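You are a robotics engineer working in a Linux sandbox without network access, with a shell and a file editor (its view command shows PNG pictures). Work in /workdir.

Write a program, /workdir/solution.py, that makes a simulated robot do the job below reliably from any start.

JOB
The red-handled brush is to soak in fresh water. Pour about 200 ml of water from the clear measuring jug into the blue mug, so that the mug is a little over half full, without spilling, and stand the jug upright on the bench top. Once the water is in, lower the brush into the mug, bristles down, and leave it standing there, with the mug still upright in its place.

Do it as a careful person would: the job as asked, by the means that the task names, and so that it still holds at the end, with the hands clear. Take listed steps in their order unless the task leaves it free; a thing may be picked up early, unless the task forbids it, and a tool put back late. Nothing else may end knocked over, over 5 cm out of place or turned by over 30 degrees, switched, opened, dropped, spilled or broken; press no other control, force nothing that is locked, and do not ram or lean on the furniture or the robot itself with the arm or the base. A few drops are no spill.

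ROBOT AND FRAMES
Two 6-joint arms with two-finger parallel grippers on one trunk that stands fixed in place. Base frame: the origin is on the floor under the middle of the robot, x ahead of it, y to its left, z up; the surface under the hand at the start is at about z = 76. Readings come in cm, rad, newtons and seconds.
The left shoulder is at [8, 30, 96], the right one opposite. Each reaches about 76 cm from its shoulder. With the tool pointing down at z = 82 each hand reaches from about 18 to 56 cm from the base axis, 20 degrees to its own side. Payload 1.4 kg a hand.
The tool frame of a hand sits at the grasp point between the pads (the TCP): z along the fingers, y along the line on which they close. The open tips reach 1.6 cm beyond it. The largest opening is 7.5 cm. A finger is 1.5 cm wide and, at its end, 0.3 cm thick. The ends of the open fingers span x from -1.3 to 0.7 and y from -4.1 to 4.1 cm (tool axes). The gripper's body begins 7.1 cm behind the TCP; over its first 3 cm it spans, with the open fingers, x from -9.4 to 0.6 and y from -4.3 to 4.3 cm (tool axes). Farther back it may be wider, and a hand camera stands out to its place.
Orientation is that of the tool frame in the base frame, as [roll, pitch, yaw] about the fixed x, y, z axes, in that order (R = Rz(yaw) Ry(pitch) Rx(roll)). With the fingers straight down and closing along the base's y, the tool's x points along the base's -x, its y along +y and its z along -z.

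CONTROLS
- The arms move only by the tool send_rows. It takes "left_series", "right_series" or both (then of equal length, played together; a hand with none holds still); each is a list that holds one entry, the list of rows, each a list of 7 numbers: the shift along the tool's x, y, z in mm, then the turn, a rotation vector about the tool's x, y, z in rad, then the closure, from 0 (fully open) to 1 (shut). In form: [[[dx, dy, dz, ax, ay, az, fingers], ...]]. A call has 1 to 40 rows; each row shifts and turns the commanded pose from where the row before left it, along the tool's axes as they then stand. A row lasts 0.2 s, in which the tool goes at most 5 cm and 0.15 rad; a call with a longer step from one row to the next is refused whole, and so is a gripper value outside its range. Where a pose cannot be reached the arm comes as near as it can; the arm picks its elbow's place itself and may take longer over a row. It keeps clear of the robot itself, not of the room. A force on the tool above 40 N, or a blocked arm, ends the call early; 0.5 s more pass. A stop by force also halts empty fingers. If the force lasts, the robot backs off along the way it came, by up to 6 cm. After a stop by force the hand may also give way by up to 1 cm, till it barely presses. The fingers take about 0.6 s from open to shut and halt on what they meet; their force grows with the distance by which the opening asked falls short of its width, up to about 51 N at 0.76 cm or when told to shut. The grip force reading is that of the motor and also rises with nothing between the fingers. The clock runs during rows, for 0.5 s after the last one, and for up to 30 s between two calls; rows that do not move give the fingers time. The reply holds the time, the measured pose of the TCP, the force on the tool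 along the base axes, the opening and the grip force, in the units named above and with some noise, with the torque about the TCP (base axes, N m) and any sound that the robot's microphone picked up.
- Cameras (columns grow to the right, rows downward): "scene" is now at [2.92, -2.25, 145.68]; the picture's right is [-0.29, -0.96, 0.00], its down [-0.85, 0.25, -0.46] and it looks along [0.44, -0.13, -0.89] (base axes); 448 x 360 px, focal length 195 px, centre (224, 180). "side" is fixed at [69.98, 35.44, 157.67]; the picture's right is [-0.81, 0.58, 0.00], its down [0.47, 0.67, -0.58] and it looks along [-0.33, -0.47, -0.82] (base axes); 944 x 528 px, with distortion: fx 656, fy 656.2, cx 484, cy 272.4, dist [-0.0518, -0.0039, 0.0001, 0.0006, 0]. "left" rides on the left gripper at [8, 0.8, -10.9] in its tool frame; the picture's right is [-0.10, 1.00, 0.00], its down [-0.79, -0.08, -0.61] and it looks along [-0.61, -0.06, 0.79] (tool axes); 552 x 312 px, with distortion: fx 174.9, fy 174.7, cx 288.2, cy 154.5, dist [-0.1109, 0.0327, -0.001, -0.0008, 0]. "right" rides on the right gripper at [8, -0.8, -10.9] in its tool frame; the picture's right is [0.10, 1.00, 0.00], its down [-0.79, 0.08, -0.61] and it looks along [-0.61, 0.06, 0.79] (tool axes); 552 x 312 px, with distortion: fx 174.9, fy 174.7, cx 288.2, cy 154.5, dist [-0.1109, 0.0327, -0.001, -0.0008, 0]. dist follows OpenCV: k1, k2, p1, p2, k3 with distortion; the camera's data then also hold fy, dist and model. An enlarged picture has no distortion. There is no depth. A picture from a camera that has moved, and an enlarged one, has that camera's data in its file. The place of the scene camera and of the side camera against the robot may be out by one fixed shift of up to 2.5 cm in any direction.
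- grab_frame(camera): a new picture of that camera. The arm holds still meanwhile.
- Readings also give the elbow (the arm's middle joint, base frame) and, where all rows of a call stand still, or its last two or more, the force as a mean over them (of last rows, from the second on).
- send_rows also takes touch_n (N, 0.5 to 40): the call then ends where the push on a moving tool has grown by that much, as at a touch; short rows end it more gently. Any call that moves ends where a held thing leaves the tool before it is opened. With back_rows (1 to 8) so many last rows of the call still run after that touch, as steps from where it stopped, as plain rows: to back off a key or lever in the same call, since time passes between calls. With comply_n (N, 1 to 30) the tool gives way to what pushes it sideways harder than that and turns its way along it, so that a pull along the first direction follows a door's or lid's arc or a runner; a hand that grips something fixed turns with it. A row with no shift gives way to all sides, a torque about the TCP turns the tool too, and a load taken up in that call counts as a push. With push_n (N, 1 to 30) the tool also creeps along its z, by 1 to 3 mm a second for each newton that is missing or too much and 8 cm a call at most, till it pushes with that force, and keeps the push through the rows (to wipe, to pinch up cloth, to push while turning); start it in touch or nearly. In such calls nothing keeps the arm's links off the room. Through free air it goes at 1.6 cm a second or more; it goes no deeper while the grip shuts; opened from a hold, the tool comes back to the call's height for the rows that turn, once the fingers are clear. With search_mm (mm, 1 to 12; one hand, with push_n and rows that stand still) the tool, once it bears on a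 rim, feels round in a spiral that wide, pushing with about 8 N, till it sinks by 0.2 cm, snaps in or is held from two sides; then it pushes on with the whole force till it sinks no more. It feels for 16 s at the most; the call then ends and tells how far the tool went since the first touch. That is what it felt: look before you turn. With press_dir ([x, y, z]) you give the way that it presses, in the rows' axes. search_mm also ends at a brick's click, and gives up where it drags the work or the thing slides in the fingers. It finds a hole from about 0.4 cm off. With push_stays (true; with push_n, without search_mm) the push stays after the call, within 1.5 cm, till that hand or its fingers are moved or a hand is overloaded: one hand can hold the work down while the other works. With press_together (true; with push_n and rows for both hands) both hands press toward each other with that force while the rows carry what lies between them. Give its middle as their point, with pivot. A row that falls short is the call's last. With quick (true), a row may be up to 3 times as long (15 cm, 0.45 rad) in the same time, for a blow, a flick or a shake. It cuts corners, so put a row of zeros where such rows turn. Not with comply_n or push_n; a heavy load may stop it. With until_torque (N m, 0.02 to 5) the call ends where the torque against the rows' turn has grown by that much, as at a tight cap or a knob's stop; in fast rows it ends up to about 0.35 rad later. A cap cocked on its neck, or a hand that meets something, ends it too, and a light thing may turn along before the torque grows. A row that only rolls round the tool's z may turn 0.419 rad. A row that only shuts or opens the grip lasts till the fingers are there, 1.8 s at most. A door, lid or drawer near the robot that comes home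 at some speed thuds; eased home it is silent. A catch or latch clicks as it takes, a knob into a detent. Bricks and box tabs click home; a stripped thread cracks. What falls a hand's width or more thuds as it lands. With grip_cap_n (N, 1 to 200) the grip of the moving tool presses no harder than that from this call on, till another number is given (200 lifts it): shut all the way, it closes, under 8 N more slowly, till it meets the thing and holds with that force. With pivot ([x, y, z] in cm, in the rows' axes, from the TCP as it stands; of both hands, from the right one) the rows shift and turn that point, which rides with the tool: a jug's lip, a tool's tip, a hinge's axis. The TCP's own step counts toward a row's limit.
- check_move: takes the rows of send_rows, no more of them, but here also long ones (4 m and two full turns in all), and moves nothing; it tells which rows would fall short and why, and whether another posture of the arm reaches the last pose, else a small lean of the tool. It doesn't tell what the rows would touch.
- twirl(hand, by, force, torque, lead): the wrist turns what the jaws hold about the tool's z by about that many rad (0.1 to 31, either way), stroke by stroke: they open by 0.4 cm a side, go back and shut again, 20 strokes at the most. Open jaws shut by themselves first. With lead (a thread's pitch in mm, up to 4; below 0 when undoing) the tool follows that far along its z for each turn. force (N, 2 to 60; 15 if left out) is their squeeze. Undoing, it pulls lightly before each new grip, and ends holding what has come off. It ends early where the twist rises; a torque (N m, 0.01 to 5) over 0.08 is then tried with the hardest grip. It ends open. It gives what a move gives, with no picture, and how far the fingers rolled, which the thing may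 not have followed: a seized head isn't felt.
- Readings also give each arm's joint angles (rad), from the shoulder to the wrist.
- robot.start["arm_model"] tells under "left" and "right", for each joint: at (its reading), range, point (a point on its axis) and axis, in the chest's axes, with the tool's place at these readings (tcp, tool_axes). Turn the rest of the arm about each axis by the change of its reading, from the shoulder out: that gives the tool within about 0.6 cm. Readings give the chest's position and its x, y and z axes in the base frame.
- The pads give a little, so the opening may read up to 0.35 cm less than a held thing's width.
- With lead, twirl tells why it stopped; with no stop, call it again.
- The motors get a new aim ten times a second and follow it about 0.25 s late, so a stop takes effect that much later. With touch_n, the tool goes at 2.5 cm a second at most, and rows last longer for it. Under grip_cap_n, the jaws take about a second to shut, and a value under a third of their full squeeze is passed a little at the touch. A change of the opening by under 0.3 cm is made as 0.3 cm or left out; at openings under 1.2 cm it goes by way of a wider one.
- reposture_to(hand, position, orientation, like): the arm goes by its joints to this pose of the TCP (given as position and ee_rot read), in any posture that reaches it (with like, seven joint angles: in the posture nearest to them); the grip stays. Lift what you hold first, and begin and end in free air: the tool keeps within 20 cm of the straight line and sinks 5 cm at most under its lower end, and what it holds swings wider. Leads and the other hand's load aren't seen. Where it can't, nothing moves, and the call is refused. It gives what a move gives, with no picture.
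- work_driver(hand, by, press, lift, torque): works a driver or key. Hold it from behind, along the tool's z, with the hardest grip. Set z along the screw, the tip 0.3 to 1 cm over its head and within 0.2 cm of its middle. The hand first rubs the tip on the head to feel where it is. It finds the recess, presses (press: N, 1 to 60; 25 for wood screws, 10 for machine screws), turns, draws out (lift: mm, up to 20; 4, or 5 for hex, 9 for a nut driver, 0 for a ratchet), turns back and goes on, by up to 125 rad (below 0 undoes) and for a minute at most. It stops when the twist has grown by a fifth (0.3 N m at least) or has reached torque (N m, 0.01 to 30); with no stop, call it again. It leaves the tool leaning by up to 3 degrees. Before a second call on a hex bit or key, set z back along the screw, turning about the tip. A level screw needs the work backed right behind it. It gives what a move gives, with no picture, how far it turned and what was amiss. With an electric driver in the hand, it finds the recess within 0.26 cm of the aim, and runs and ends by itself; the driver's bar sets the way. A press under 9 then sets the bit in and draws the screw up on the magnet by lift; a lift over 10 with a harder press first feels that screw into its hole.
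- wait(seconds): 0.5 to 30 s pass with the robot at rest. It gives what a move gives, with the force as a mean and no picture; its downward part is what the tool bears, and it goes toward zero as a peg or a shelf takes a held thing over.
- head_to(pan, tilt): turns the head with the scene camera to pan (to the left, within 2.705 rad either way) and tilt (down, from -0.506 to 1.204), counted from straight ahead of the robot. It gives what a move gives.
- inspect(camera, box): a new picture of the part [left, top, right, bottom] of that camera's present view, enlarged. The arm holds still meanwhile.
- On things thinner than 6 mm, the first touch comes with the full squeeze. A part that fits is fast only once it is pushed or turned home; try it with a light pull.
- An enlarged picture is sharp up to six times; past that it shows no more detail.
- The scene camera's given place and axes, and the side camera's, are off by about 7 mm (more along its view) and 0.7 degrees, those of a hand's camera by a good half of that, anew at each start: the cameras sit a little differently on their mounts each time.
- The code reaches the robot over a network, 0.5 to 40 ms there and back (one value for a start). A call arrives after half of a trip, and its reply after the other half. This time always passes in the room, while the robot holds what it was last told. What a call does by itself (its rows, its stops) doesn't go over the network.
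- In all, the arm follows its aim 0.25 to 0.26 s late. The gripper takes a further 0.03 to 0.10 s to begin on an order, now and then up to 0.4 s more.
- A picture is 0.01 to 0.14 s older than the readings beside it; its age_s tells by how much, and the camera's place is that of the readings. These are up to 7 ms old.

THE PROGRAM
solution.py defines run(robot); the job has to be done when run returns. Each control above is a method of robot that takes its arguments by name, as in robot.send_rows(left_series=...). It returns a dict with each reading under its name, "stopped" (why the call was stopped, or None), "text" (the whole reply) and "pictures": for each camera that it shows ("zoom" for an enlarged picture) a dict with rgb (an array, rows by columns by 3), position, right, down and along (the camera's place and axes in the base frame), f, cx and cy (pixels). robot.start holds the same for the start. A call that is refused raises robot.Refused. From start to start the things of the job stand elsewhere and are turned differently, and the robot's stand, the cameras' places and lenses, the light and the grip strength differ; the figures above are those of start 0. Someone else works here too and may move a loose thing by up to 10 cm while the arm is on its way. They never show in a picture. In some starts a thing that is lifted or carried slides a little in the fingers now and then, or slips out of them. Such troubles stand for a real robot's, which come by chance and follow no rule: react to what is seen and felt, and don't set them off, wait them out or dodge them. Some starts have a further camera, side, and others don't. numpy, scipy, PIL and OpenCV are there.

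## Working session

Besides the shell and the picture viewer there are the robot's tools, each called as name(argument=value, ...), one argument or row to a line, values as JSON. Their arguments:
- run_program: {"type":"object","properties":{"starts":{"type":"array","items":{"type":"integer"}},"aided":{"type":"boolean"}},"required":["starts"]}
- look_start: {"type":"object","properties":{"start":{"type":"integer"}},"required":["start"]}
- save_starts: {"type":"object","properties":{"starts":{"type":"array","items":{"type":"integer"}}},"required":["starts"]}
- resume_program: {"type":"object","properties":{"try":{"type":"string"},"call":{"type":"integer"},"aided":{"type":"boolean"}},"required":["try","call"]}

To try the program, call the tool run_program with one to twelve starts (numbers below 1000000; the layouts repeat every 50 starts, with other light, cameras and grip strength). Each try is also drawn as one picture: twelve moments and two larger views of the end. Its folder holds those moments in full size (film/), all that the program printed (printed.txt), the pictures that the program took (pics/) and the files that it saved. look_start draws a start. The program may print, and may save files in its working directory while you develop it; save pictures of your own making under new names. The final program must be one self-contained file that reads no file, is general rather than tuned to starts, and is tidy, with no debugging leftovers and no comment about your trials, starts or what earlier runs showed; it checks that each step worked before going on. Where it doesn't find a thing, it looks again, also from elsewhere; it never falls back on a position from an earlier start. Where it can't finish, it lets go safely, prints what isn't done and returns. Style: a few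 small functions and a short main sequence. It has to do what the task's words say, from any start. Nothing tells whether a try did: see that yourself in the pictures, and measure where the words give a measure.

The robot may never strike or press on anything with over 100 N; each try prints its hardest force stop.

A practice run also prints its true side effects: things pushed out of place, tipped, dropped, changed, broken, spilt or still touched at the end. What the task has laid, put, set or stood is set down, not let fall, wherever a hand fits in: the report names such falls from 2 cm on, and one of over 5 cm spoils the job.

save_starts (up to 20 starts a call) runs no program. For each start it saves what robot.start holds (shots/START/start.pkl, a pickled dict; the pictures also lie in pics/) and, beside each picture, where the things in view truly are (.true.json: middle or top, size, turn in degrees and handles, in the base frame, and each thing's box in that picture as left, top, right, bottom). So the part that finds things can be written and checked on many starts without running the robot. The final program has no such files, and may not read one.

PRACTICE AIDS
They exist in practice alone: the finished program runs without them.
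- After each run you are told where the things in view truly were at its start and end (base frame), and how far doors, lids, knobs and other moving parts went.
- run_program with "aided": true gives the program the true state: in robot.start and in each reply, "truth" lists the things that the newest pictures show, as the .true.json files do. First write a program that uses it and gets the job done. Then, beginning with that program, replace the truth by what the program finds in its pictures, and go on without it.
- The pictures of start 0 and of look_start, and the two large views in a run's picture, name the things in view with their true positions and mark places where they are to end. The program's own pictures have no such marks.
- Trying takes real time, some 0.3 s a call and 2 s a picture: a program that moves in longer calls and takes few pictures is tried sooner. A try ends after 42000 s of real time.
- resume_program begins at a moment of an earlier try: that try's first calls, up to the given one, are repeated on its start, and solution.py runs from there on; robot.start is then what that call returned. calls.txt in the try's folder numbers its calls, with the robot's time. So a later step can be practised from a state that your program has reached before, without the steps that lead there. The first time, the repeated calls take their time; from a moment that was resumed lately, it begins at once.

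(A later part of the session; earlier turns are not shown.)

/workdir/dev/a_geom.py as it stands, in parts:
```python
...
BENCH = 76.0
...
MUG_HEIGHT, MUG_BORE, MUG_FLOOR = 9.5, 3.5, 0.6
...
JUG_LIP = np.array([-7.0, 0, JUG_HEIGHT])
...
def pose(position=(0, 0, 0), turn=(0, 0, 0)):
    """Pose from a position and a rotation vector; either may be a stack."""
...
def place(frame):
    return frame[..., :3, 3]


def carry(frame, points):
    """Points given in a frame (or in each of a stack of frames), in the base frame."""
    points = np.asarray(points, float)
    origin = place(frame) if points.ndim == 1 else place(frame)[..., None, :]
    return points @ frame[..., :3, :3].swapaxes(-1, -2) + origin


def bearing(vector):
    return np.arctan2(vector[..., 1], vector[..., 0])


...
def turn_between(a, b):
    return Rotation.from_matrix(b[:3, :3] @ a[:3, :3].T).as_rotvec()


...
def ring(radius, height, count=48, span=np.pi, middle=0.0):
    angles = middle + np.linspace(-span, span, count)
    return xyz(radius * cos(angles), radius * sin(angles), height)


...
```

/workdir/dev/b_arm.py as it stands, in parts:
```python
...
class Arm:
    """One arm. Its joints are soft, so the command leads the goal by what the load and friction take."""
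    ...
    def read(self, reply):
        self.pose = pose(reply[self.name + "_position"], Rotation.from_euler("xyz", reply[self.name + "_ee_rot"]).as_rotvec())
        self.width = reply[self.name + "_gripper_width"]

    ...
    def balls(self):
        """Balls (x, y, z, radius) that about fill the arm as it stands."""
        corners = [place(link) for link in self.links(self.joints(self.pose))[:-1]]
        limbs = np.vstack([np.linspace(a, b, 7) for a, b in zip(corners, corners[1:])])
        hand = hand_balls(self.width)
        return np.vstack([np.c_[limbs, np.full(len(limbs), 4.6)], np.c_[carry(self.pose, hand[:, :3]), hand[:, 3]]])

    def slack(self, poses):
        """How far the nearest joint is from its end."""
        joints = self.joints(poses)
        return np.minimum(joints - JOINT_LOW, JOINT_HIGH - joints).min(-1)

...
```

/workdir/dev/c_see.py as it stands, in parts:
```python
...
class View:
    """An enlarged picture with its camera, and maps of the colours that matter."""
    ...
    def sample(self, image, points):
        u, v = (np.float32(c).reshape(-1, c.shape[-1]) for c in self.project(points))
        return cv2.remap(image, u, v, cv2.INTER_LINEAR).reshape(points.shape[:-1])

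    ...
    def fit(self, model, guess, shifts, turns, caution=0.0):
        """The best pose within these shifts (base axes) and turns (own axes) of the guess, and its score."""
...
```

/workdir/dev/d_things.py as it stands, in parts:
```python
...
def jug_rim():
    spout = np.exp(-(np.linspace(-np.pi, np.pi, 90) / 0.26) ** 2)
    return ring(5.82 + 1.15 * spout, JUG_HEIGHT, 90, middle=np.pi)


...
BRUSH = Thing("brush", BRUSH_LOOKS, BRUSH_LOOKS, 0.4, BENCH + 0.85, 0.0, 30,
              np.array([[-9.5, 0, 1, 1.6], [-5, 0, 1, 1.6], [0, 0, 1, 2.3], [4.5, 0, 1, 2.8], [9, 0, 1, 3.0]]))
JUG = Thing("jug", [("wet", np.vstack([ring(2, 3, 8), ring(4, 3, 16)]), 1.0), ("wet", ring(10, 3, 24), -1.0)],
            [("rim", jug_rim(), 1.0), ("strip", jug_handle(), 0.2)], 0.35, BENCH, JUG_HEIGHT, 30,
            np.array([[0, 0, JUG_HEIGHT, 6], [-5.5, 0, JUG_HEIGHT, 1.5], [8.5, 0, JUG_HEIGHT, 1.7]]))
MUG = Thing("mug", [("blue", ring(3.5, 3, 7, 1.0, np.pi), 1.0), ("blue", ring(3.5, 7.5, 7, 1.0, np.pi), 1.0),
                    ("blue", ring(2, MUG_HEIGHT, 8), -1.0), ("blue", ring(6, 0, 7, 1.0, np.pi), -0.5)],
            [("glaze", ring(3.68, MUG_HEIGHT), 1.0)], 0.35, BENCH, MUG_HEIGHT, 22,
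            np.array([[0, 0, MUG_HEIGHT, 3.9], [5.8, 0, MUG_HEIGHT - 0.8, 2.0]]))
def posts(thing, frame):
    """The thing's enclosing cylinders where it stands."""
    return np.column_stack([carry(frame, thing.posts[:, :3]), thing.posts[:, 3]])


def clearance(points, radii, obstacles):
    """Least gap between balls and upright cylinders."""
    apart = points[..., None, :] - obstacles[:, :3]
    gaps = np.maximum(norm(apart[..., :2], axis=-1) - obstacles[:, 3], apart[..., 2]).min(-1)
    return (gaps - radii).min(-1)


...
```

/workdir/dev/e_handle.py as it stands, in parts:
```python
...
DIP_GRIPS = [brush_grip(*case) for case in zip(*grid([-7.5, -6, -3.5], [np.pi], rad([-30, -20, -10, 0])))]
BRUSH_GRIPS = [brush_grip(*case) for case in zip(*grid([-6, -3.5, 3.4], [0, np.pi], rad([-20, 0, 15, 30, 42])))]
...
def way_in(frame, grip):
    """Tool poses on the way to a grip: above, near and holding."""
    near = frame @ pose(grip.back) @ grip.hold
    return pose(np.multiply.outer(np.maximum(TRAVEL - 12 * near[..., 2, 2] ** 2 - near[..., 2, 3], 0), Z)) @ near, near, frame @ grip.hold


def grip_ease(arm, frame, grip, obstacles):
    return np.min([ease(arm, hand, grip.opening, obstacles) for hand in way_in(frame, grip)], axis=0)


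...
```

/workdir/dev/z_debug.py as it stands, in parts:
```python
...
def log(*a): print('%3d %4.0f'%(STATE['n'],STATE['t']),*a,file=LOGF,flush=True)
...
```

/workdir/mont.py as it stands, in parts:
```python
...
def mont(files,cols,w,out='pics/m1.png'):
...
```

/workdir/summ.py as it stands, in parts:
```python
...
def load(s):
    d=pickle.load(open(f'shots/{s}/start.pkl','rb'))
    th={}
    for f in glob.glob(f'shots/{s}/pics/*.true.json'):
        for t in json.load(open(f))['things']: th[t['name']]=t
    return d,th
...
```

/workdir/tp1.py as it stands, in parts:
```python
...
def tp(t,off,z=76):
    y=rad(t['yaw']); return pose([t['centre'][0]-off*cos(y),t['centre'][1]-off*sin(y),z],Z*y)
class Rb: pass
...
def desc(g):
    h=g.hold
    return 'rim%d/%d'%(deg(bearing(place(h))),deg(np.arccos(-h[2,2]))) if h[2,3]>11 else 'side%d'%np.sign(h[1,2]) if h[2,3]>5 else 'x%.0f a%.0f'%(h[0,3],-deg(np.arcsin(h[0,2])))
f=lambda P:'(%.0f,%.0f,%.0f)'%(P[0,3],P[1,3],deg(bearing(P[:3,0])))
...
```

```bash
cd /workdir; cut -c1-170 runs/025_start49/log.txt; echo; cut -c1-170 runs/025_start27/log.txt
```

```text
 14   30 offset [-1.7 -0.5  0. ]
 16   30 check mug s0.77 (60.1 -3.7 76.0 105) true-est pt [ 0.6  0.1 -0. ] rot [ 0. -0.  0.] tilt 0
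 18   30 check jug s0.61 (52.4 -19.1 76.0 -73) true-est pt [ 0.3  0.3 -0.1] rot [ 0. -0.  2.] tilt 0
 18   30 level 6.75
 18   30 pour plan side1/15 105
 19   30 mug 0 ml t 30.2 
 23   39 confirm jug s0.65 share 1.20 true-est pt [ 0.3  0.3 -0.1]
 26   43 confirm jug s0.62 share 1.16 true-est pt [ 0.3  0.3 -0.1]
 28   46 held jug side1/15 w0.99 err [0.2 0.4 0.5] true-est pt [-0.1  0.4 -1.3] rot [-2. -5.  5.] tilt 2
 30   50 held jug side1/15 w0.97 err [-0.1  0.  -0.2] true-est pt [-0.2  0.6 -1.9] rot [-2. -6.  5.] tilt 6
 31   52 STOPPED stopped in row 8 (right hand): the held thing left the tool; the commanded pose is now the measured one
 31   52 TROUBLE the right arm stopped short: stopped in row 8 (right hand): the held thing left the tool; the commanded pose is now the measured one
 38   62 check mug s0.77 (60.1 -3.7 76.0 105) true-est pt [ 0.6  0.1 -0. ] rot [ 0. -0.  0.] tilt 0
 40   62 check jug s0.54 (56.9 -21.3 76.0 -47) true-est pt [ 0.4  0.2 -0.1] rot [ 0. -0.  2.] tilt 0
 40   62 level 6.75
 40   62 pour plan side1/15 105
 41   62 mug 0 ml t 62.2 
 45   72 confirm jug s0.53 share 1.20 true-est pt [ 0.4  0.2 -0.1]
 48   75 confirm jug s0.46 share 1.20 true-est pt [ 0.4  0.2 -0.1]
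 50   79 held jug side1/15 w1.01 err [0.1 0.  0.6] true-est pt [ 0.   0.4 -1.2] rot [-1. -3.  3.] tilt 1
 52   82 held jug side1/15 w0.97 err [-0.2 -0.1 -0.4] true-est pt [ 0.   0.6 -2.1] rot [-2. -5.  2.] tilt 6
 54   85 confirm mug s0.75 share 1.00 true-est pt [ 0.6  0.1 -0. ]
 55   85 inhand s0.42 w0.97 tilt 6.7 lead 6.5 err [-0.2  0.  -0.3] true-est pt [ 1.3  0.2 -0.6] rot [-0. -0.  0.] tilt 7 rel [  1.9 -11.4   4.8]
 58   93 inhand s0.51 w0.97 tilt 34.5 lead 6.4 err [0.  0.1 0. ] true-est pt [ 1.2  0.3 -0.6] rot [-0. -0.  0.] tilt 35 rel [ 1.  -2.   6.5]
 59   93 confirm mug s0.76 share 1.00 true-est pt [ 0.6  0.1 -0. ]
 62   97 mug 0 ml t 97.0 tilt 58.0 lip [ 0.2 -0.5  3.1] lead 6.3
 64   98 mug 0 ml t 98.2 tilt 58.0 lip [ 0.2 -0.5  3.1] lead 6.3
 66   99 mug 0 ml t 99.4 tilt 58.2 lip [ 0.2 -0.5  3.1] lead 6.3
 68  101 mug 0 ml t 100.6 tilt 58.2 lip [ 0.2 -0.5  3.1] lead 6.3
 70  102 mug 0 ml t 101.7 tilt 58.2 lip [ 0.2 -0.5  3.1] lead 6.3
 72  103 mug 0 ml t 102.9 tilt 58.0 lip [ 0.2 -0.5  3.2] lead 6.3
 74  104 mug 0 ml t 104.0 tilt 58.0 lip [ 0.2 -0.5  3.2] lead 6.3
 77  106 mug 0 ml t 106.5 tilt 60.8 lip [ 0.7 -0.4  4.2] lead 5.2
 79  108 mug 0 ml t 107.7 tilt 60.8 lip [ 0.7 -0.4  4.2] lead 5.2
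 81  109 mug 0 ml t 108.8 tilt 60.8 lip [ 0.7 -0.4  4.2] lead 5.2
 83  110 mug 0 ml t 110.0 tilt 60.8 lip [ 0.7 -0.4  4.2] lead 5.2
 85  111 mug 0 ml t 111.2 tilt 60.8 lip [ 0.7 -0.4  4.2] lead 5.2
 87  112 mug 0 ml t 112.4 tilt 60.8 lip [ 0.7 -0.4  4.2] lead 5.2
 89  114 mug 199 ml t 114.2 tilt 43.1 lip [1.3 0.1 6.1] lead 4.6
 98  137 mug 200 ml t 137.2 
100  137 check jug s0.58 (57.5 -21.4 76.0 -36) true-est pt [ 0.6  0.3 -0.1] rot [ 0. -0.  0.] tilt 0
100  137 level 4.10
102  137 check mug s0.77 (60.1 -3.7 76.0 105) true-est pt [ 0.6  0.1 -0. ] rot [ 0. -0.  0.] tilt 0
104  137 check jug s0.59 (57.5 -21.4 76.0 -36) true-est pt [ 0.6  0.3 -0.1] rot [ 0. -0.  0.] tilt 0
106  137 check brush s0.66 (35.4 12.6 76.8 -113) true-est pt [ 0.5 -0.6 -0.1] rot [0. 0. 0.] tilt 0
110  146 confirm brush s0.48 share 0.98 true-est pt [ 0.5 -0.6 -0.1]
113  150 confirm brush s0.47 share 0.94 true-est pt [ 0.5 -0.6 -0.1]
115  154 held brush x-6 a-10 +1 w2.94 err [-0.1  0.   0. ] true-est pt [ 1.2 -0.8  0.2] rot [ 0. -1.  4.] tilt 0
117  158 held brush x-6 a-10 +1 w2.94 err [-0.1 -0.   0.1] true-est pt [ 1.2 -0.8 -0.2] rot [0. 0. 4.] tilt 0
120  166 confirm mug s0.76 share 1.00 true-est pt [ 0.6  0.1 -0. ]
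123  170 inhand s0.31 w2.89 tilt 87.3 lead 0.9 err [-0.   0.  -0.1] true-est pt [ 0.4 -0.1  0.1] rot [-0.  2.  1.] tilt 90 rel [-1.1 -0.5  4.4]
126  173 inhand s0.32 w2.89 tilt 90.0 lead 0.5 err [0.1 0.  0.1] true-est pt [0.7 0.3 0.2] rot [-0.  2. -1.] tilt 93 rel [ 0.2 -0.1  2.4]
129  176 inhand s0.35 w2.89 tilt 89.8 lead 0.6 err [-0.  0. -0.] true-est pt [0.3 0.2 0.3] rot [-0.  1.  0.] tilt 93 rel [-0.1  0.4  1.3]
137  195 END lead 6.5 {'jug': ([59.4, -22.0, 83.2], 0), 'mug': ([60.2, -1.8, 80.7], 0), 'brush': ([58.6, -2.0, 86.9], 114)}

 14   30 offset [-0.1  0.  -0.7]
 16   30 check mug s0.77 (53.5 -0.7 76.0 50) true-est pt [-0.2 -0.4 -0. ] rot [ 0. -0.  2.] tilt 0
 18   30 check jug s0.66 (53.1 -15.6 76.0 -21) true-est pt [ 0.1 -0.4 -0.1] rot [-0. -0. -1.] tilt 0
 18   30 level 6.85
 18   30 pour plan side1/15 110
 19   30 mug 0 ml t 30.3 
 23   40 confirm jug s0.60 share 1.20 true-est pt [ 0.1 -0.4 -0.1]
 26   44 confirm jug s0.57 share 1.14 true-est pt [ 0.1 -0.4 -0.1]
 28   47 held jug side1/15 w1.05 err [ 0.3 -0.2  0.2] true-est pt [-0.5 -0.4 -0.1] rot [1. 0. 1.] tilt 1
 30   51 held jug side1/15 w0.99 err [-0.   0.1 -0.3] true-est pt [-1.3 -2.4 -0.8] rot [ 2. -2.  8.] tilt 3
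 32   55 confirm mug s0.75 share 1.00 true-est pt [-0.2 -0.4 -0. ]
 33   55 inhand s0.34 w0.84 tilt 5.8 lead 5.8 err [-0.2  0.5  0.3] true-est pt [ 0.9 -0.8 -0.6] rot [1. 4. 3.] tilt 2 rel [ 5.1 -9.9  5. ]
 36   62 inhand s0.51 w0.84 tilt 32.4 lead 6.5 err [ 0.  -0.1  0. ] true-est pt [ 1.4 -0.5 -1.1] rot [1. 1. 1.] tilt 31 rel [ 3.  -2.6  6.4]
 37   62 confirm mug s0.75 share 1.00 true-est pt [-0.2 -0.4 -0. ]
 40   66 mug 0 ml t 66.2 tilt 54.8 lip [ 1.4 -0.6  2.9] lead 6.7
 42   67 mug 0 ml t 67.4 tilt 54.8 lip [ 1.4 -0.6  2.9] lead 6.7
 44   68 mug 0 ml t 68.5 tilt 54.8 lip [ 1.4 -0.6  2.9] lead 6.7
 46   70 mug 0 ml t 69.7 tilt 54.8 lip [ 1.4 -0.6  2.9] lead 6.7
 48   71 mug 0 ml t 70.8 tilt 54.8 lip [ 1.4 -0.6  2.9] lead 6.7
 50   72 mug 0 ml t 72.0 tilt 54.8 lip [ 1.4 -0.6  2.9] lead 6.7
 52   73 mug 0 ml t 73.1 tilt 54.8 lip [ 1.4 -0.6  2.9] lead 6.7
 55   76 mug 96 ml t 75.5 tilt 56.9 lip [ 1.7 -0.5  4.1] lead 5.7
 57   77 mug 0 ml t 76.7 tilt 56.9 lip [ 1.7 -0.5  4.1] lead 5.7
 59   78 mug 100 ml t 77.8 tilt 56.9 lip [ 1.7 -0.5  4.1] lead 5.7
 61   79 mug 0 ml t 79.0 tilt 57.0 lip [ 1.9 -0.4  4.1] lead 5.8
 63   80 mug 0 ml t 80.1 tilt 57.2 lip [ 2.  -0.4  4. ] lead 5.8
 65   81 mug 0 ml t 81.2 tilt 57.2 lip [ 2.  -0.4  4. ] lead 5.8
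 67   83 mug 121 ml t 83.1 tilt 40.2 lip [2.  0.  5.8] lead 5.1
 68   86 STOPPED stopped in row 13 (right hand): the held thing left the tool; the commanded pose is now the measured one
 68   86 TROUBLE the right arm stopped short: stopped in row 13 (right hand): the held thing left the tool; the commanded pose is now the measured one
 74   96 check mug s0.69 (53.4 -0.7 76.0 50) true-est pt [-0.2 -0.4 -0. ] rot [ 0. -0.  2.] tilt 0
 76   96 check jug s0.56 (61.1 -18.4 76.0 3) true-est pt [ 0.2 -0.7 -0.1] rot [ 0. -0.  1.] tilt 0
 76   96 level 5.10
 76   96 pour plan side1/15 110
 76   96 shift right rim-69/38 [-1.1  0.4  0. ] -72
 80  104 confirm jug s0.51 share 1.20 true-est pt [ 0.2 -0.7 -0.1]
 83  107 confirm jug s0.49 share 1.11 true-est pt [ 0.2 -0.7 -0.1]
 85  111 held jug rim-69/38 w0.54 err [ 0.2 -0.   0.4] true-est pt [ 0.2 -0.3 -0.1] rot [ 1.  1. -2.] tilt 1
 87  115 held jug rim-69/38 w0.54 err [0.  0.1 0. ] true-est pt [ 0.3 -0.3 -0.2] rot [ 1.  2. -2.] tilt 2
 97  135 check mug s0.69 (53.4 -0.7 76.0 50) true-est pt [-0.2 -0.4 -0. ] rot [ 0. -0.  2.] tilt 0
 99  135 check jug s0.58 (60.1 -17.4 76.0 -71) true-est pt [ 0.1 -0.6 -0.1] rot [ 0. -0.  1.] tilt 0
 99  135 level 5.05
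 99  135 pour plan side1/15 110
100  135 mug 124 ml t 135.0 
104  145 confirm jug s0.56 share 1.20 true-est pt [ 0.1 -0.6 -0.1]
107  148 confirm jug s0.48 share 1.16 true-est pt [ 0.1 -0.6 -0.1]
109  151 held jug side1/15 w0.99 err [ 0.  -0.1  0.2] true-est pt [-0.2 -0.3 -0.2] rot [-0. -0.  2.] tilt 0
111  155 held jug side1/15 w0.96 err [ 0. -0. -0.] true-est pt [-1.9 -0.7 -0.8] rot [ 2. -2.  7.] tilt 3
113  156 confirm mug s0.71 share 1.00 true-est pt [-0.2 -0.4 -0. ]
114  156 inhand s0.39 w0.96 tilt 2.9 lead 5.1 err [-0.   0.3 -0.2] true-est pt [-0.3 -0.6  0.5] rot [-1.  1.  3.] tilt 3 rel [  2.9 -11.1   6.7]
117  164 inhand s0.46 w0.96 tilt 41.3 lead 5.6 err [ 0.1 -0.   0.2] true-est pt [ 0.8 -0.1 -0.3] rot [-4. -0.  1.] tilt 42 rel [ 1.4 -1.6  6.2]
118  164 confirm mug s0.71 share 1.00 true-est pt [-0.2 -0.4 -0. ]
121  168 mug 0 ml t 168.0 tilt 66.1 lip [ 1.  -0.7  3.4] lead 4.8
123  169 mug 0 ml t 169.1 tilt 66.2 lip [ 1.2 -0.6  3.3] lead 4.8
125  170 mug 0 ml t 170.3 tilt 66.2 lip [ 1.2 -0.6  3.3] lead 4.8
127  171 mug 284 ml t 171.4 tilt 66.1 lip [ 1.2 -0.6  3.4] lead 4.8
129  172 mug 290 ml t 172.5 tilt 66.1 lip [ 1.2 -0.6  3.4] lead 4.8
131  174 mug 292 ml t 173.7 tilt 65.8 lip [ 1.1 -0.5  3.5] lead 4.7
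133  175 mug 294 ml t 174.8 tilt 65.9 lip [ 1.2 -0.5  3.5] lead 4.7
136  177 mug 0 ml t 177.3 tilt 68.8 lip [ 0.9 -0.8  3. ] lead 2.9
138  178 mug 0 ml t 178.4 tilt 68.8 lip [ 0.9 -0.8  3. ] lead 2.9
140  180 mug 0 ml t 179.5 tilt 68.7 lip [ 0.9 -0.8  3. ] lead 2.9
142  181 mug 0 ml t 180.7 tilt 68.7 lip [ 0.9 -0.8  3. ] lead 2.9
144  182 mug 0 ml t 181.8 tilt 68.7 lip [ 0.9 -0.8  3. ] lead 2.9
146  183 mug 0 ml t 182.9 tilt 68.7 lip [ 0.9 -0.8  3. ] lead 2.9
148  185 mug 0 ml t 184.8 tilt 50.9 lip [ 1.2 -0.   5.2] lead 4.2
157  206 mug 0 ml t 206.1 
159  206 check jug s0.60 (59.6 -17.4 76.0 -61) true-est pt [ 0.3 -0.5 -0.1] rot [-0. -0. -1.] tilt 0
159  206 level 2.45
161  206 check mug s0.91 (53.4 -0.7 76.0 50) true-est pt [-0.2 -0.4 -0. ] rot [ 0. -0.  2.] tilt 0
163  206 check jug s0.60 (59.6 -17.4 76.0 -61) true-est pt [ 0.3 -0.5 -0.1] rot [-0. -0. -1.] tilt 0
165  206 check brush s0.86 (41.2 20.3 76.8 69) true-est pt [-0.5  0.1 -0. ] rot [-0. -0.  1.] tilt 0
169  217 confirm brush s0.51 share 0.43 true-est pt [-0.5  0.1 -0. ]
172  220 confirm brush s0.57 share 0.15 true-est pt [-0.5  0.1 -0. ]
174  224 held brush x-6 a-10 +1 w2.76 err [-0.1  0.   0.1] true-est pt [-0.  -0.  -0.2] rot [ 0. -0. -1.] tilt 0
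176  228 held brush x-6 a-10 +1 w2.76 err [-0.  0.  0.] true-est pt [-0.2  0.   0. ] rot [-0. -1.  0.] tilt 0
179  236 confirm mug s0.92 share 1.00 true-est pt [-0.2 -0.4 -0. ]
182  241 inhand s0.32 w2.73 tilt 88.3 lead 0.8 err [ 0.1 -0.   0.2] true-est pt [-0.4 -0.   0.2] rot [-0. -1.  1.] tilt 88 rel [-0.1  1.3  4.9]
185  244 inhand s0.42 w2.73 tilt 88.0 lead 0.7 err [-0.  0.  0.] true-est pt [ 0.6  0.  -0.4] rot [-0.  2. -1.] tilt 90 rel [0.1 0.3 2.3]
188  246 inhand s0.51 w2.73 tilt 90.6 lead 0.8 err [-0.1 -0.1  0. ] true-est pt [ 0.5 -0.2 -0.4] rot [-0.  1. -1.] tilt 92 rel [0.7 0.1 0.9]
196  265 END lead 12.2 {'jug': ([60.5, -19.3, 83.2], 0), 'mug': ([54.4, 0.4, 80.7], 0), 'brush': ([51.4, 0.9, 86.9], 115)}
```

View /workdir/runs/025_start27/film.png

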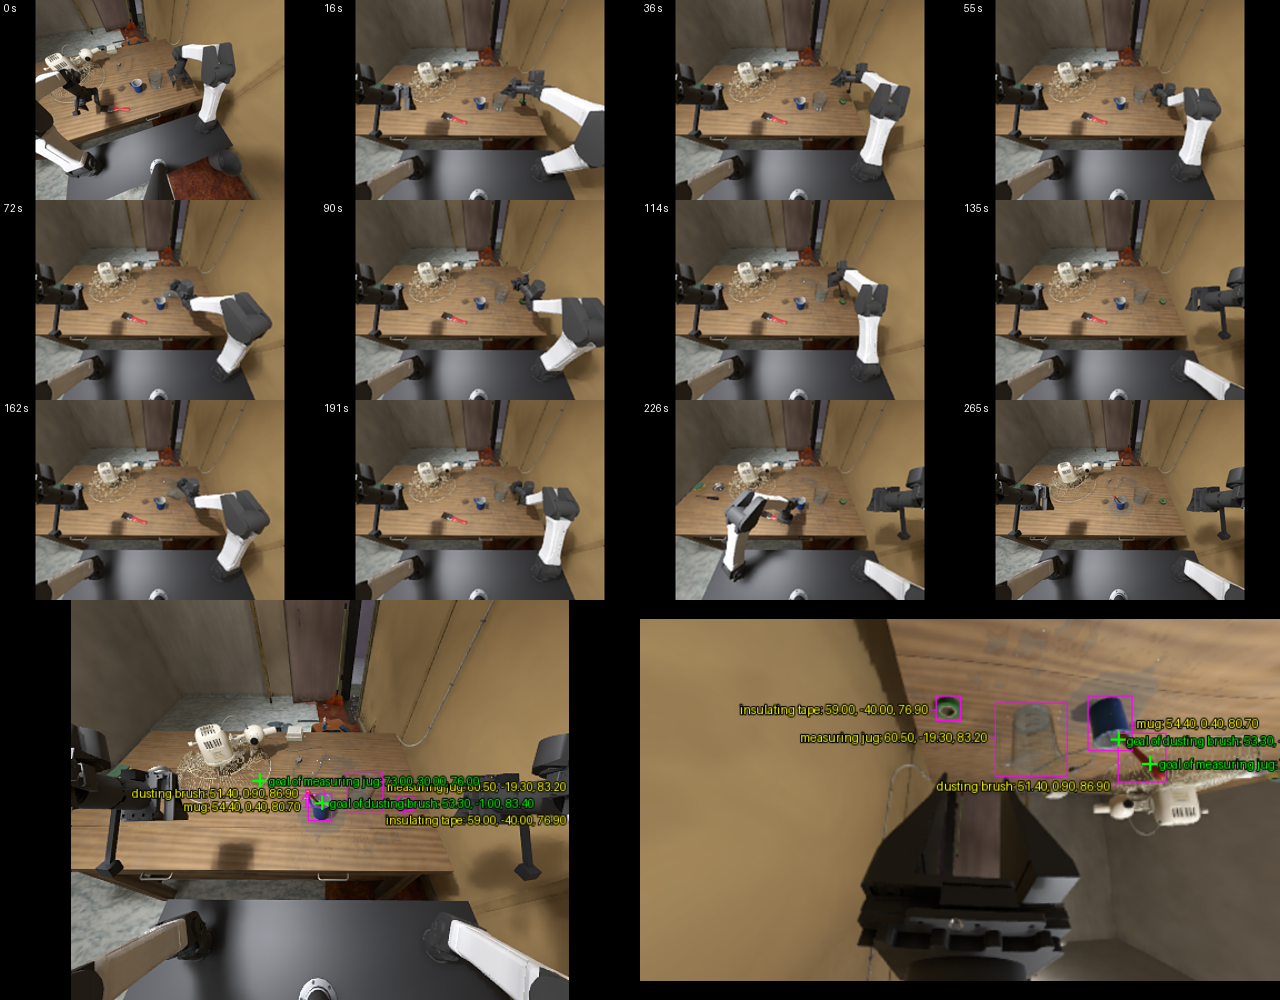

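```bash
cd /workdir; cat tv7.py | head -12; cat > tv10.py <<'EOF'
import pickle,sys
exec(''.join(open('dev/'+f).read() for f in 'a_geom.py b_arm.py c_see.py d_things.py e_handle.py f_pour.py g_brush.py'.split()))
from mont import mont
np.set_printoptions(precision=2,suppress=True,linewidth=200); deg=np.degrees
if __name__=='__main__':
  ims=[]
  for r,ns in (('025_start49',(62,64,74,87,89)),('025_start27',(40,52,55,65,67,121,125,127,136,157))):
    V={v[0]:v for v in pickle.load(open(f'runs/{r}/views.pkl','rb'))}
    for n in ns:
        a=V[n][3]['rgb']; h,w=a.shape[:2]; ims.append(a[h//2-130:h//2+70,w//2-100:w//2+120])
  mont(ims,5,300)
EOF
python tv10.py
```

```text
exec(''.join(open('dev/'+f).read() for f in 'a_geom.py b_arm.py c_see.py d_things.py'.split()))
import pickle,glob
from mont import mont
np.set_printoptions(precision=1,suppress=True,linewidth=200); deg=np.degrees
if __name__=='__main__':
  ims=[]
  for r,ks in (('024_start49',(0,1,6)),('024_start0',(0,))):
    D=pickle.load(open(f'runs/{r}/data.pkl','rb'))
    for k,d in enumerate(D):
        th=inv(d['T'])@d['pose']; n=d['hold']
        v=View(d['view'],d['offset'],d['target'])
        if k in(0,1,2,6,10): print(r,d['tag'],'true hold shift',place(th)-place(n),'rot',deg(turn_between(n,th)),'score',v.fit([('rim',jug_rim()[12:-12],1)],d['T'],[1,1,1],[.02,.02,.02])[1].round(2))
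```

View /workdir/pics/m1.png

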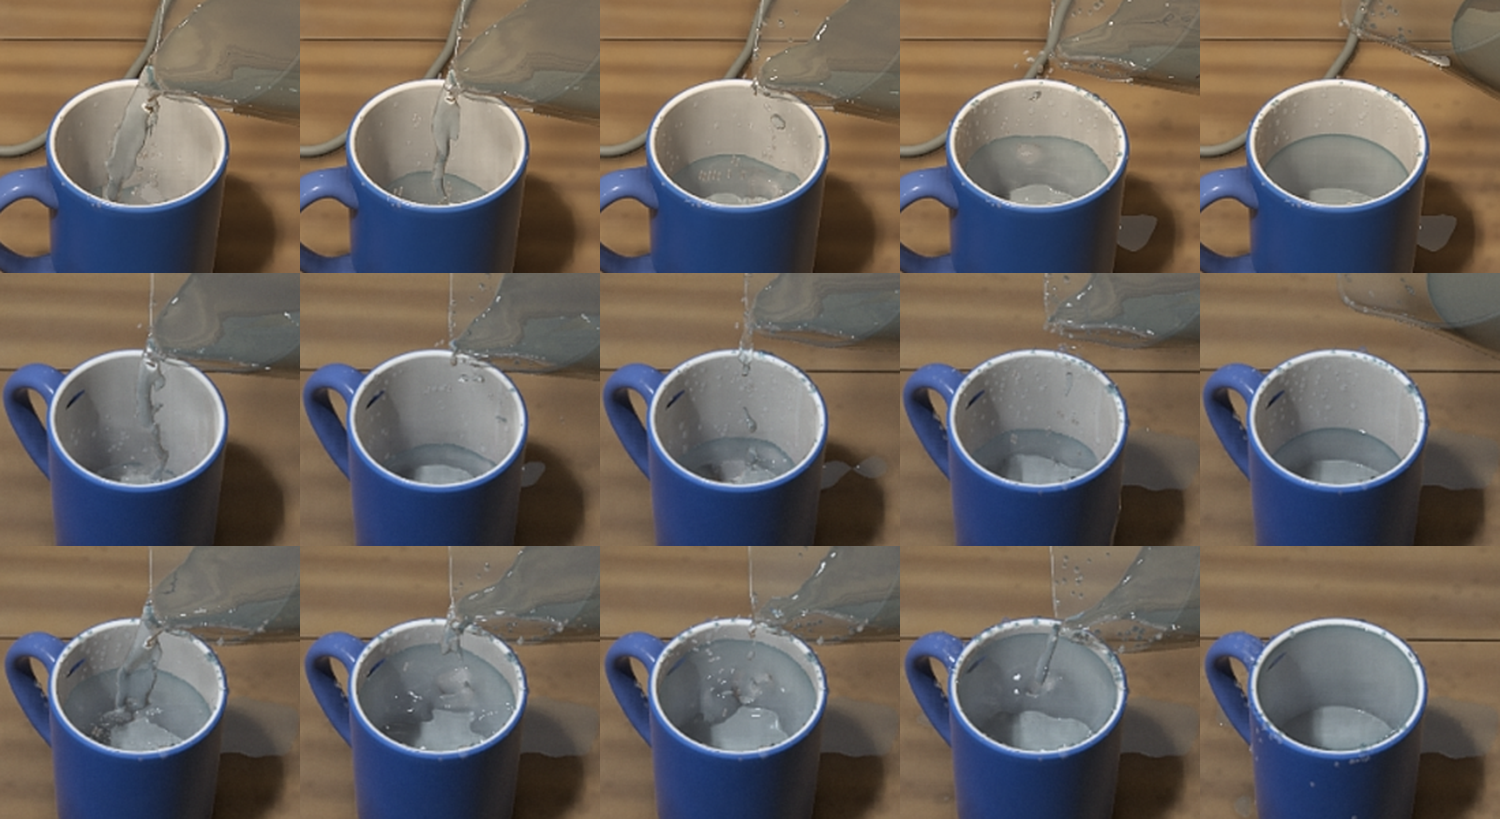

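```bash
cd /workdir; cat > tv11.py <<'EOF'
from tv10 import *
import re
def content(view,mug,dbg=False):
    levels = np.arange(1.5, 9.3, 0.05)
    wall = np.array([ring(MUG_BORE - 0.05, level, 25, 0.9, bearing(place(mug) - view.eye)) for level in levels]) + place(mug)
    rays = view.eye - wall
    mouth = wall + rays * (BENCH + MUG_HEIGHT - wall[..., 2:]) / rays[..., 2:] - place(mug)
    shown = (norm(mouth[..., :2], axis=-1) < MUG_BORE - 0.2) & (view.sample(view.clear, wall) > 0.5)
    colour = view.sample(view.grey, wall)
    steps = (colour[:-12] - colour[12:]) * (shown[:-12] & shown[12:])
    edges = levels[6:-6][steps.argmax(0)]; s=steps.max(0)
    return edges,s
for r in ('025_start49','025_start27'):
    L=open(f'runs/{r}/log.txt').read()
    m=re.search(r'check mug s\S+ \((\S+) (\S+)',L); M=pose([float(m[1]),float(m[2]),76])
    V={v[0]:v for v in pickle.load(open(f'runs/{r}/views.pkl','rb'))}
    for l in L.split('\n'):
        if ' ml ' in l:
            n=int(l.split()[0]); x=V[n]; v=View(x[3],x[1],x[2][0]); e,s=content(v,M); ok=s>.08
            print(n,l.split('ml')[1][:20],'n%d'%ok.sum(),'step %.2f'%np.median(s),'ml %.0f'%((np.median(e[ok])-.6)*38.5) if ok.sum()>3 else '', np.where(ok,e,0)[::2].round(1))
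EOF
python tv11.py
```

```text
19  t 30.2  n0 step 0.02  [0. 0. 0. 0. 0. 0. 0. 0. 0. 0. 0. 0. 0.]
41  t 62.2  n0 step 0.02  [0. 0. 0. 0. 0. 0. 0. 0. 0. 0. 0. 0. 0.]
62  t 97.0 tilt 58.0 li n9 step 0.07 ml 96 [0.  0.  0.  0.  0.  7.8 2.9 2.6 0.  0.  0.  0.  0. ]
64  t 98.2 tilt 58.0 li n18 step 0.17 ml 119 [0.  0.  3.6 3.6 3.7 3.7 4.4 3.9 3.9 3.7 3.7 0.  0. ]
66  t 99.4 tilt 58.2 li n22 step 0.18 ml 141 [0.  4.4 4.4 4.4 4.3 4.2 4.3 4.3 4.2 4.2 4.3 4.5 0. ]
68  t 100.6 tilt 58.2 l n24 step 0.19 ml 155 [0.  4.5 4.5 4.5 4.5 4.7 4.7 4.7 4.7 4.7 4.7 4.6 5. ]
70  t 101.7 tilt 58.2 l n24 step 0.18 ml 158 [0.  4.6 4.6 5.1 4.6 4.6 4.7 4.7 4.7 4.7 4.8 4.7 5. ]
72  t 102.9 tilt 58.0 l n25 step 0.19 ml 166 [5.  4.8 4.9 4.9 4.9 4.9 4.9 5.  5.  5.1 5.1 5.  5. ]
74  t 104.0 tilt 58.0 l n25 step 0.19 ml 169 [5.3 4.9 4.8 4.8 4.8 5.  5.1 5.  5.  5.  5.  5.  5. ]
77  t 106.5 tilt 60.8 l n25 step 0.18 ml 189 [5.4 5.2 5.2 5.3 5.5 5.6 6.  5.4 5.4 5.6 5.6 5.5 5.6]
79  t 107.7 tilt 60.8 l n25 step 0.19 ml 204 [6.  6.  6.  6.  6.  6.  5.8 5.9 5.9 5.9 5.8 5.8 5.8]
81  t 108.8 tilt 60.8 l n25 step 0.19 ml 216 [6.2 6.3 6.3 6.3 6.3 6.2 6.1 6.1 6.2 6.1 6.2 6.3 6.4]
83  t 110.0 tilt 60.8 l n25 step 0.17 ml 221 [6.4 6.4 6.4 6.3 6.3 6.2 6.2 6.2 6.4 6.3 6.4 6.4 6.5]
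85  t 111.2 tilt 60.8 l n25 step 0.17 ml 223 [6.4 6.4 6.4 6.4 6.5 6.4 6.3 6.4 6.5 6.5 6.5 6.5 6.5]
87  t 112.4 tilt 60.8 l n25 step 0.18 ml 225 [6.7 6.8 6.6 6.5 6.5 6.4 6.3 6.3 6.4 6.5 6.5 6.5 6.5]
89  t 114.2 tilt 43.1 l n25 step 0.21 ml 225 [6.5 6.5 6.5 6.5 6.5 6.5 6.4 6.4 6.4 6.4 6.4 6.4 6.4]
98  t 137.2  n25 step 0.20 ml 225 [6.5 6.5 6.5 6.5 6.5 6.5 6.4 6.4 6.4 6.4 6.4 6.4 6.4]
19  t 30.3  n3 step 0.03  [0.  0.  0.  0.  0.  0.  0.  0.  0.  0.  0.  8.4 8.5]
40  t 66.2 tilt 54.8 li n14 step 0.08 ml 47 [0.  0.  0.  1.8 8.2 8.8 1.8 1.8 1.8 1.8 0.  8.4 8.5]
42  t 67.4 tilt 54.8 li n18 step 0.17 ml 54 [0.  0.  0.  1.8 1.8 2.  2.  2.  2.2 2.  0.  8.4 8.5]
44  t 68.5 tilt 54.8 li n21 step 0.21 ml 81 [0.  0.  2.3 2.2 2.3 8.4 2.3 2.4 2.7 2.8 2.8 8.4 8.5]
46  t 69.7 tilt 54.8 li n23 step 0.25 ml 79 [0.  3.1 2.7 2.6 2.6 2.7 2.5 2.5 2.6 2.8 2.9 3.1 8.5]
48  t 70.8 tilt 54.8 li n21 step 0.17 ml 96 [0.  3.1 3.1 3.3 3.3 1.8 3.1 3.1 3.1 3.1 3.  8.4 8.5]
50  t 72.0 tilt 54.8 li n19 step 0.18 ml 94 [0.  0.  0.  1.9 2.  3.2 3.1 3.  3.  3.1 3.2 3.1 8.5]
52  t 73.1 tilt 54.8 li n24 step 0.24 ml 100 [0.  3.3 3.2 3.2 3.3 3.3 3.2 3.2 3.1 3.1 3.1 3.1 8.5]
55  t 75.5 tilt 56.9 li n24 step 0.25 ml 119 [0.  3.6 3.8 3.9 3.7 3.7 3.7 3.7 3.7 3.7 3.8 3.7 8.5]
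57  t 76.7 tilt 56.9 li n25 step 0.25 ml 127 [4.1 3.8 3.7 3.7 3.8 9.  3.9 3.9 4.  4.  4.2 4.2 8.5]
59  t 77.8 tilt 56.9 li n25 step 0.28 ml 127 [4.1 3.9 3.9 3.8 3.8 3.8 3.8 3.9 4.  4.2 4.3 4.3 8.5]
61  t 79.0 tilt 57.0 li n22 step 0.24 ml 141 [0.  3.2 0.  3.2 4.7 4.6 4.4 4.2 4.2 4.1 4.3 4.4 8.5]
63  t 80.1 tilt 57.2 li n25 step 0.26 ml 142 [4.1 4.  4.1 4.3 4.3 4.4 4.4 4.3 4.3 4.3 4.3 4.3 8.5]
65  t 81.2 tilt 57.2 li n25 step 0.28 ml 141 [4.1 4.2 4.2 4.2 4.2 4.1 4.3 4.3 4.5 4.5 4.5 4.4 8.5]
67  t 83.1 tilt 40.2 li n25 step 0.30 ml 146 [4.3 4.3 4.3 4.4 4.4 4.4 4.4 4.5 4.5 4.5 4.6 4.4 8.5]
100  t 135.0  n25 step 0.30 ml 148 [4.3 4.3 4.4 4.4 4.4 4.4 4.5 4.5 4.5 4.5 4.5 4.6 8.6]
121  t 168.0 tilt 66.1 l n25 step 0.27 ml 229 [6.5 6.5 6.5 6.6 6.6 8.  6.5 6.2 6.6 6.7 6.7 6.8 8.6]
123  t 169.1 tilt 66.2 l n25 step 0.26 ml 273 [7.6 7.7 7.7 7.8 7.7 8.6 7.  7.7 7.7 7.7 7.7 8.4 8.6]
125  t 170.3 tilt 66.2 l n25 step 0.27 ml 293 [8.  8.  8.1 8.1 8.2 7.6 8.2 8.3 8.3 8.2 8.3 8.4 8.5]
127  t 171.4 tilt 66.1 l n25 step 0.28 ml 308 [8.6 8.6 8.6 8.6 8.6 8.6 8.6 8.7 8.8 8.7 8.6 8.6 8.6]
129  t 172.5 tilt 66.1 l n25 step 0.27 ml 316 [8.9 8.9 8.9 8.9 8.9 9.  8.8 8.8 8.8 8.7 8.6 8.6 8.7]
131  t 173.7 tilt 65.8 l n25 step 0.29 ml 316 [8.7 8.7 8.8 8.8 8.8 8.9 8.8 8.9 8.9 8.8 8.9 8.7 8.7]
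133  t 174.8 tilt 65.9 l n25 step 0.29 ml 318 [8.8 8.8 8.9 8.8 8.8 8.9 8.8 8.9 8.9 9.  9.  8.9 8.8]
136  t 177.3 tilt 68.8 l n25 step 0.27 ml 321 [8.9 9.  9.  8.9 9.  4.9 9.  9.  9.  9.  9.  9.  8.8]
138  t 178.4 tilt 68.8 l n22 step 0.13 ml 313 [0.  9.  9.  8.7 8.8 5.6 2.8 9.  3.  5.7 6.5 9.  8.9]
140  t 179.5 tilt 68.7 l n18 step 0.10 ml 319 [8.9 9.  9.  8.7 9.  0.  7.5 9.  7.3 0.  0.  8.7 8.9]
142  t 180.7 tilt 68.7 l n12 step 0.08 ml 317 [0.  9.  8.8 0.  7.9 8.9 0.  5.2 0.  0.  0.  8.9 8.9]
144  t 181.8 tilt 68.7 l n14 step 0.11 ml 319 [0.  9.  9.  8.8 0.  8.5 5.9 0.  0.  0.  0.  8.9 8.9]
146  t 182.9 tilt 68.7 l n13 step 0.09 ml 310 [4.5 9.  8.8 8.7 5.7 0.  0.  0.  2.7 0.  0.  8.8 8.9]
148  t 184.8 tilt 50.9 l n5 step 0.05 ml 320 [0.  0.  2.3 0.  0.  0.  0.  0.  0.  0.  0.  9.  8.9]
157  t 206.1  n2 step 0.04  [0.  0.  0.  0.  0.  0.  0.  0.  0.  0.  0.  0.  8.9]
```

```bash
cd /workdir; cat > tv12.py <<'EOF'
from tv10 import *
class R: start=pickle.load(open('shots/0/start.pkl','rb'))
arm=Arm(R,'right'); arm.width=1.0
rim=jug_rim(); out=rim*[1,1,0]; out=out/norm(out,axis=1)[:,None]*.25+.25*Z
MODELS={'rim':[('rim',rim,1.)],'both':[('rim',rim,.7),('wall',rim-out,.3),('wall',rim+out,-.3)]}
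np.set_printoptions(precision=1)
def cases():
  for r in sys.argv[1:]:
    for k,d in enumerate(pickle.load(open(f'runs/{r}/data.pkl','rb'))):
        if d['hold'][2,3]<3 or (r<'025' and k not in (0,2,10)): continue
        yield r,k,d
if __name__=='__main__':
  for r,k,d in cases():
        arm.pose=d['pose']; v=View(d['view'],d['offset'],d['target'],arm.balls()); g=pose(place(d['hold'])); G=d['pose']@inv(d['hold'])@g
        o='%s %d pivot %s rot %s'%(r[4:],k,place(d['T']@g)-place(G),deg(turn_between(G,d['T'])@G[:3,:3]).round())
        for n,m in MODELS.items():
          for lim,ca in((1.5,.05),(.8,.05)):
            mm=[(c,p-place(g),w) for c,p,w in m]
            S,s=v.fit(mm,G,[lim]*3,[.12,.22,.2],caution=ca); S=S@inv(g)
            o+=' | %.2f %s'%(s,carry(d['T'],JUG_LIP)-carry(S,JUG_LIP))
        print(o)
EOF
python tv12.py 024_start49 024_start0 025_start49 025_start27
```

```text
start49 0 pivot [ 0.6 -0.2 -0.7] rot [ 9. -6.  6.] | 0.37 [ 0.2  0.2 -0.8] | 0.37 [ 0.2  0.3 -0.6] | 0.41 [-0.3  0.3 -0.4] | 0.41 [ 0.1  0.3 -0.6]
start49 2 pivot [ 0.7 -0.2 -0.7] rot [-1. -7.  5.] | 0.36 [ 0.4  0.5 -0.2] | 0.34 [ 1.4  0.3 -0.1] | 0.37 [ 0.4  0.5 -0.2] | 0.36 [ 0.8  0.5 -0.4]
start49 10 pivot [ 0.8 -0.2 -0.4] rot [-3. -7.  6.] | 0.34 [-0.5  0.8 -0.3] | 0.35 [-1.6  0.8  0.5] | 0.27 [-0.8  0.3 -0.4] | 0.27 [-1.   0.4 -0.1]
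start0 0 pivot [ 0.   0.3 -0.2] rot [ 1. -1.  2.] | 0.43 [-0.  -0.  -0.6] | 0.41 [-0.8  0.1 -0.2] | 0.43 [-0.8 -0.1  0.5] | 0.43 [-0.9 -0.1  0.4]
start0 2 pivot [-0.   0.2 -0.2] rot [ 2. -2.  2.] | 0.40 [-0.7 -0.1  0.1] | 0.40 [-1.  -0.   0.3] | 0.41 [-0.8 -0.   0.1] | 0.41 [-1.1 -0.   0.4]
start0 10 pivot [ 0.   0.2 -0.3] rot [-0. -2.  2.] | 0.36 [-1.   1.4  0.4] | 0.33 [-0.1  0.  -1.1] | 0.31 [-0.5  0.  -0.9] | 0.31 [-0.5  0.  -0.9]
start49 0 pivot [ 0.7  0.1 -0.7] rot [-3. -6.  2.] | 0.44 [ 1.3  0.2 -0.5] | 0.43 [ 1.2  0.2 -0.5] | 0.42 [ 1.3  0.2 -0.5] | 0.41 [ 1.5  0.2 -0.6]
start49 1 pivot [ 0.7  0.1 -0.5] rot [-4. -7.  3.] | 0.54 [ 1.6  0.4 -0.7] | 0.54 [ 1.6  0.4 -0.7] | 0.51 [ 1.6  0.3 -0.8] | 0.51 [ 1.6  0.3 -0.8]
start27 0 pivot [ 1.9  0.8 -2.5] rot [-2. -2.  3.] | 0.43 [ 1.1 -0.8 -0.8] | 0.30 [ 0.5 -0.7 -0.4] | 0.34 [ 1.  -0.8 -0.7] | 0.30 [ 0.8 -1.  -0.2]
start27 1 pivot [ 2.7 -0.4 -2.4] rot [-3. -4.  1.] | 0.54 [ 0.8 -0.5 -0.9] | 0.48 [ 2.  -0.5 -1.4] | 0.50 [ 1.4 -0.5 -1.2] | 0.47 [ 1.9 -0.5 -1.4]
start27 2 pivot [ 0.2  0.1 -0.3] rot [-3. -2.  6.] | 0.44 [ 0.  -0.6  0.2] | 0.44 [ 0.2 -0.5  0.2] | 0.39 [ 0.  -0.6  0.2] | 0.39 [-0.  -0.6  0.3]
start27 3 pivot [ 0.8 -0.1 -0.5] rot [-6. -2.  6.] | 0.54 [ 0.8 -0.1 -0.3] | 0.53 [ 0.9 -0.1 -0.4] | 0.46 [ 0.9 -0.1 -0.5] | 0.46 [ 1.  -0.1 -0.5]
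```

```bash
cd /workdir; cat > sim1.py <<'EOF'
import numpy as np
rng=np.random.default_rng(0)
def sim(err,first,gain,lo,hi,stop,start=0,cyc=1.25,k=.033):
    V=0;tilt=first;rates=[]
    def flow(t0,t1,T):
        nonlocal V
        for s in np.linspace(0,1,20): r=k*max(19*(t0+(t1-t0)*s+err)-V,0)**1.5; V+=r*T/20
        return r
    flow(0,first,.3); flow(first,first,.6)
    for n in range(20):
        a=start+V+rng.normal()*5 if start+V>100 else start+max(0,tilt-3.5)*19
        if a>stop: break
        st=np.clip((200-a)/gain,lo,hi); flow(tilt,tilt,.4); flow(tilt,tilt+st,.2); tilt+=st; rates.append(flow(tilt,tilt,cyc-.6))
    flow(tilt,tilt,.45); flow(tilt,tilt-7,.2)
    return start+V,n,min(rates or [0]),max(rates or [0]),tilt
for p in ((6,70,.5,2,182),(6,60,.7,2,180),(6,50,.8,2,180),(5,60,.7,1.5,182)):
  print(p)
  for start in (0,150):
    for err in (-3,0,3):
        r=np.array([sim(err,*p,start=start,k=rng.uniform(.025,.045),cyc=rng.uniform(1.1,1.6)) for _ in range(300)]); print('  ',start,err,r.mean(0).round(1),r[:,0].min().round(),r[:,0].max().round())
EOF
python sim1.py; grep -n "wait\|inspect" runs/025_start49/calls.txt | sed -n 14,22p | cut -c1-150; python - <<'EOF'
import time,pickle
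exec(open('/workdir/tv10.py').read().split("if __name__")[0].replace("'dev/'","'/workdir/dev/'").replace('from mont import mont',''))
x=pickle.load(open('/workdir/runs/025_start49/views.pkl','rb'))[20]
t=time.process_time(); v=View(x[3],x[1],x[2][0]); print(time.process_time()-t, x[3]['rgb'].shape, x[3].get('age_s'))
EOF
```

```text
(6, 70, 0.5, 2, 182)
   0 -3 [193.2   8.2  10.   19.   15.2] 180.0 207.0
   0 0 [195.7   5.5  11.9  27.4  12.6] 178.0 214.0
   0 3 [199.7   3.5  16.3  36.1  10.3] 180.0 215.0
   150 -3 [192.2   2.1   9.   10.2   7.1] 176.0 204.0
   150 0 [211.1   0.8  15.4  15.4   6.4] 181.0 228.0
   150 3 [220.    0.    0.3   0.3   6. ] 205.0 258.0
(6, 60, 0.7, 2, 180)
   0 -3 [193.7   7.4  12.7  20.9  15.6] 178.0 208.0
   0 0 [197.3   4.9  14.8  27.6  13. ] 180.0 212.0
   0 3 [200.    3.2  19.   36.3  10.6] 182.0 225.0
   150 -3 [192.1   1.9  10.5  11.    7.3] 174.0 206.0
   150 0 [210.6   0.8  15.4  15.4   6.5] 183.0 230.0
   150 3 [2.186e+02 0.000e+00 1.000e-01 1.000e-01 6.000e+00] 205.0 241.0
(6, 50, 0.8, 2, 180)
   0 -3 [197.1   6.8  14.6  21.5  16. ] 177.0 216.0
   0 0 [199.6   4.7  17.2  27.5  13.4] 182.0 216.0
   0 3 [203.6   3.2  20.9  36.2  11. ] 181.0 224.0
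   150 -3 [193.8   1.8  11.1  11.5   7.5] 176.0 215.0
   150 0 [210.3   0.8  15.2  15.2   6.6] 181.0 230.0
   150 3 [219.5   0.    0.5   0.5   6. ] 205.0 251.0
(5, 60, 0.7, 1.5, 182)
   0 -3 [196.3   8.8  11.1  17.9  15.7] 181.0 211.0
   0 0 [197.    6.3  13.5  21.6  12.9] 179.0 212.0
   0 3 [198.9   4.3  15.2  30.1  10.2] 181.0 220.0
   150 -3 [191.6   2.9   7.9   8.8   7.1] 172.0 207.0
   150 0 [205.    1.   16.8  16.8   5.7] 185.0 222.0
   150 3 [2.14e+02 2.00e-01 3.70e+00 3.70e+00 5.10e+00] 197.0 247.0
41:41 63.0 s inspect
45:45 72.2 s inspect
48:48 75.5 s inspect
54:54 85.3 s inspect
55:55 85.5 s inspect
58:58 92.7 s inspect
59:59 93.0 s inspect
62:62 97.1 s inspect
63:63 98.2 s wait
0.07785171999999996 (360, 448, 3) 0.093
```

```bash
cd /workdir; cat > tp3.py <<'EOF'
from tp1 import *
s=48
d,T=load(s); rb=Rb(); rb.start=d; arms=[Arm(rb,'right'),Arm(rb,'left')]
J,M,B=tp(T['measuring jug'],1.55),tp(T['mug'],1.9),tp(T['dusting brush'],0,76.85); print(f(J),f(M),f(B))
ob=np.vstack([posts(MUG,M),posts(JUG,J)])
for a in arms:
  for g in BRUSH_GRIPS+DIP_GRIPS:
    e=grip_ease(a,B,g,ob); sl=[a.slack(h) for h in way_in(B,g)]
    if min(sl)>0: print(a.name,desc(g),np.sign(g.hold[0,0]),'%.2f'%e,np.array(sl))
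print(clearance(carry(B,BRUSH.posts[:,:3]*[1,1,0]),BRUSH.posts[:,3],ob))
EOF
python tp3.py
```

```text
(53,-17,-141) (60,4,-74) (61,14,-177)
left x-4 a42 1.0 0.00 [0.32 0.58 0.67]
left x3 a30 1.0 -0.03 [0.57 0.72 0.83]
left x3 a42 1.0 -0.01 [0.91 1.08 1.15]
2.753076958035815
```

```bash
cd /workdir; python - <<'EOF'
from tv10 import *
ims=[]
for r,ns in (('025_start49',(110,113,123,129)),('025_start27',(83,172,188,193,196))):
    V={v[0]:v for v in pickle.load(open(f'runs/{r}/views.pkl','rb'))}
    print(list(V))
    for n in ns:
        if n in V: ims.append(V[n][3]['rgb'])
mont(ims,4,400)
EOF
```

```text
[7, 12, 15, 16, 17, 18, 19, 23, 26, 37, 38, 39, 40, 41, 45, 48, 54, 55, 58, 59, 62, 64, 66, 68, 70, 72, 74, 77, 79, 81, 83, 85, 87, 89, 98, 99, 100, 101, 102, 103, 104, 105, 106, 110, 113, 120, 123, 126, 129, 132, 137]
[7, 12, 15, 16, 17, 18, 19, 23, 26, 32, 33, 36, 37, 40, 42, 44, 46, 48, 50, 52, 55, 57, 59, 61, 63, 65, 67, 73, 74, 75, 76, 80, 83, 96, 97, 98, 99, 100, 104, 107, 113, 114, 117, 118, 121, 123, 125, 127, 129, 131, 133, 136, 138, 140, 142, 144, 146, 148, 157, 158, 159, 160, 161, 162, 163, 164, 165, 169, 172, 179, 182, 185, 188, 191, 196]
```

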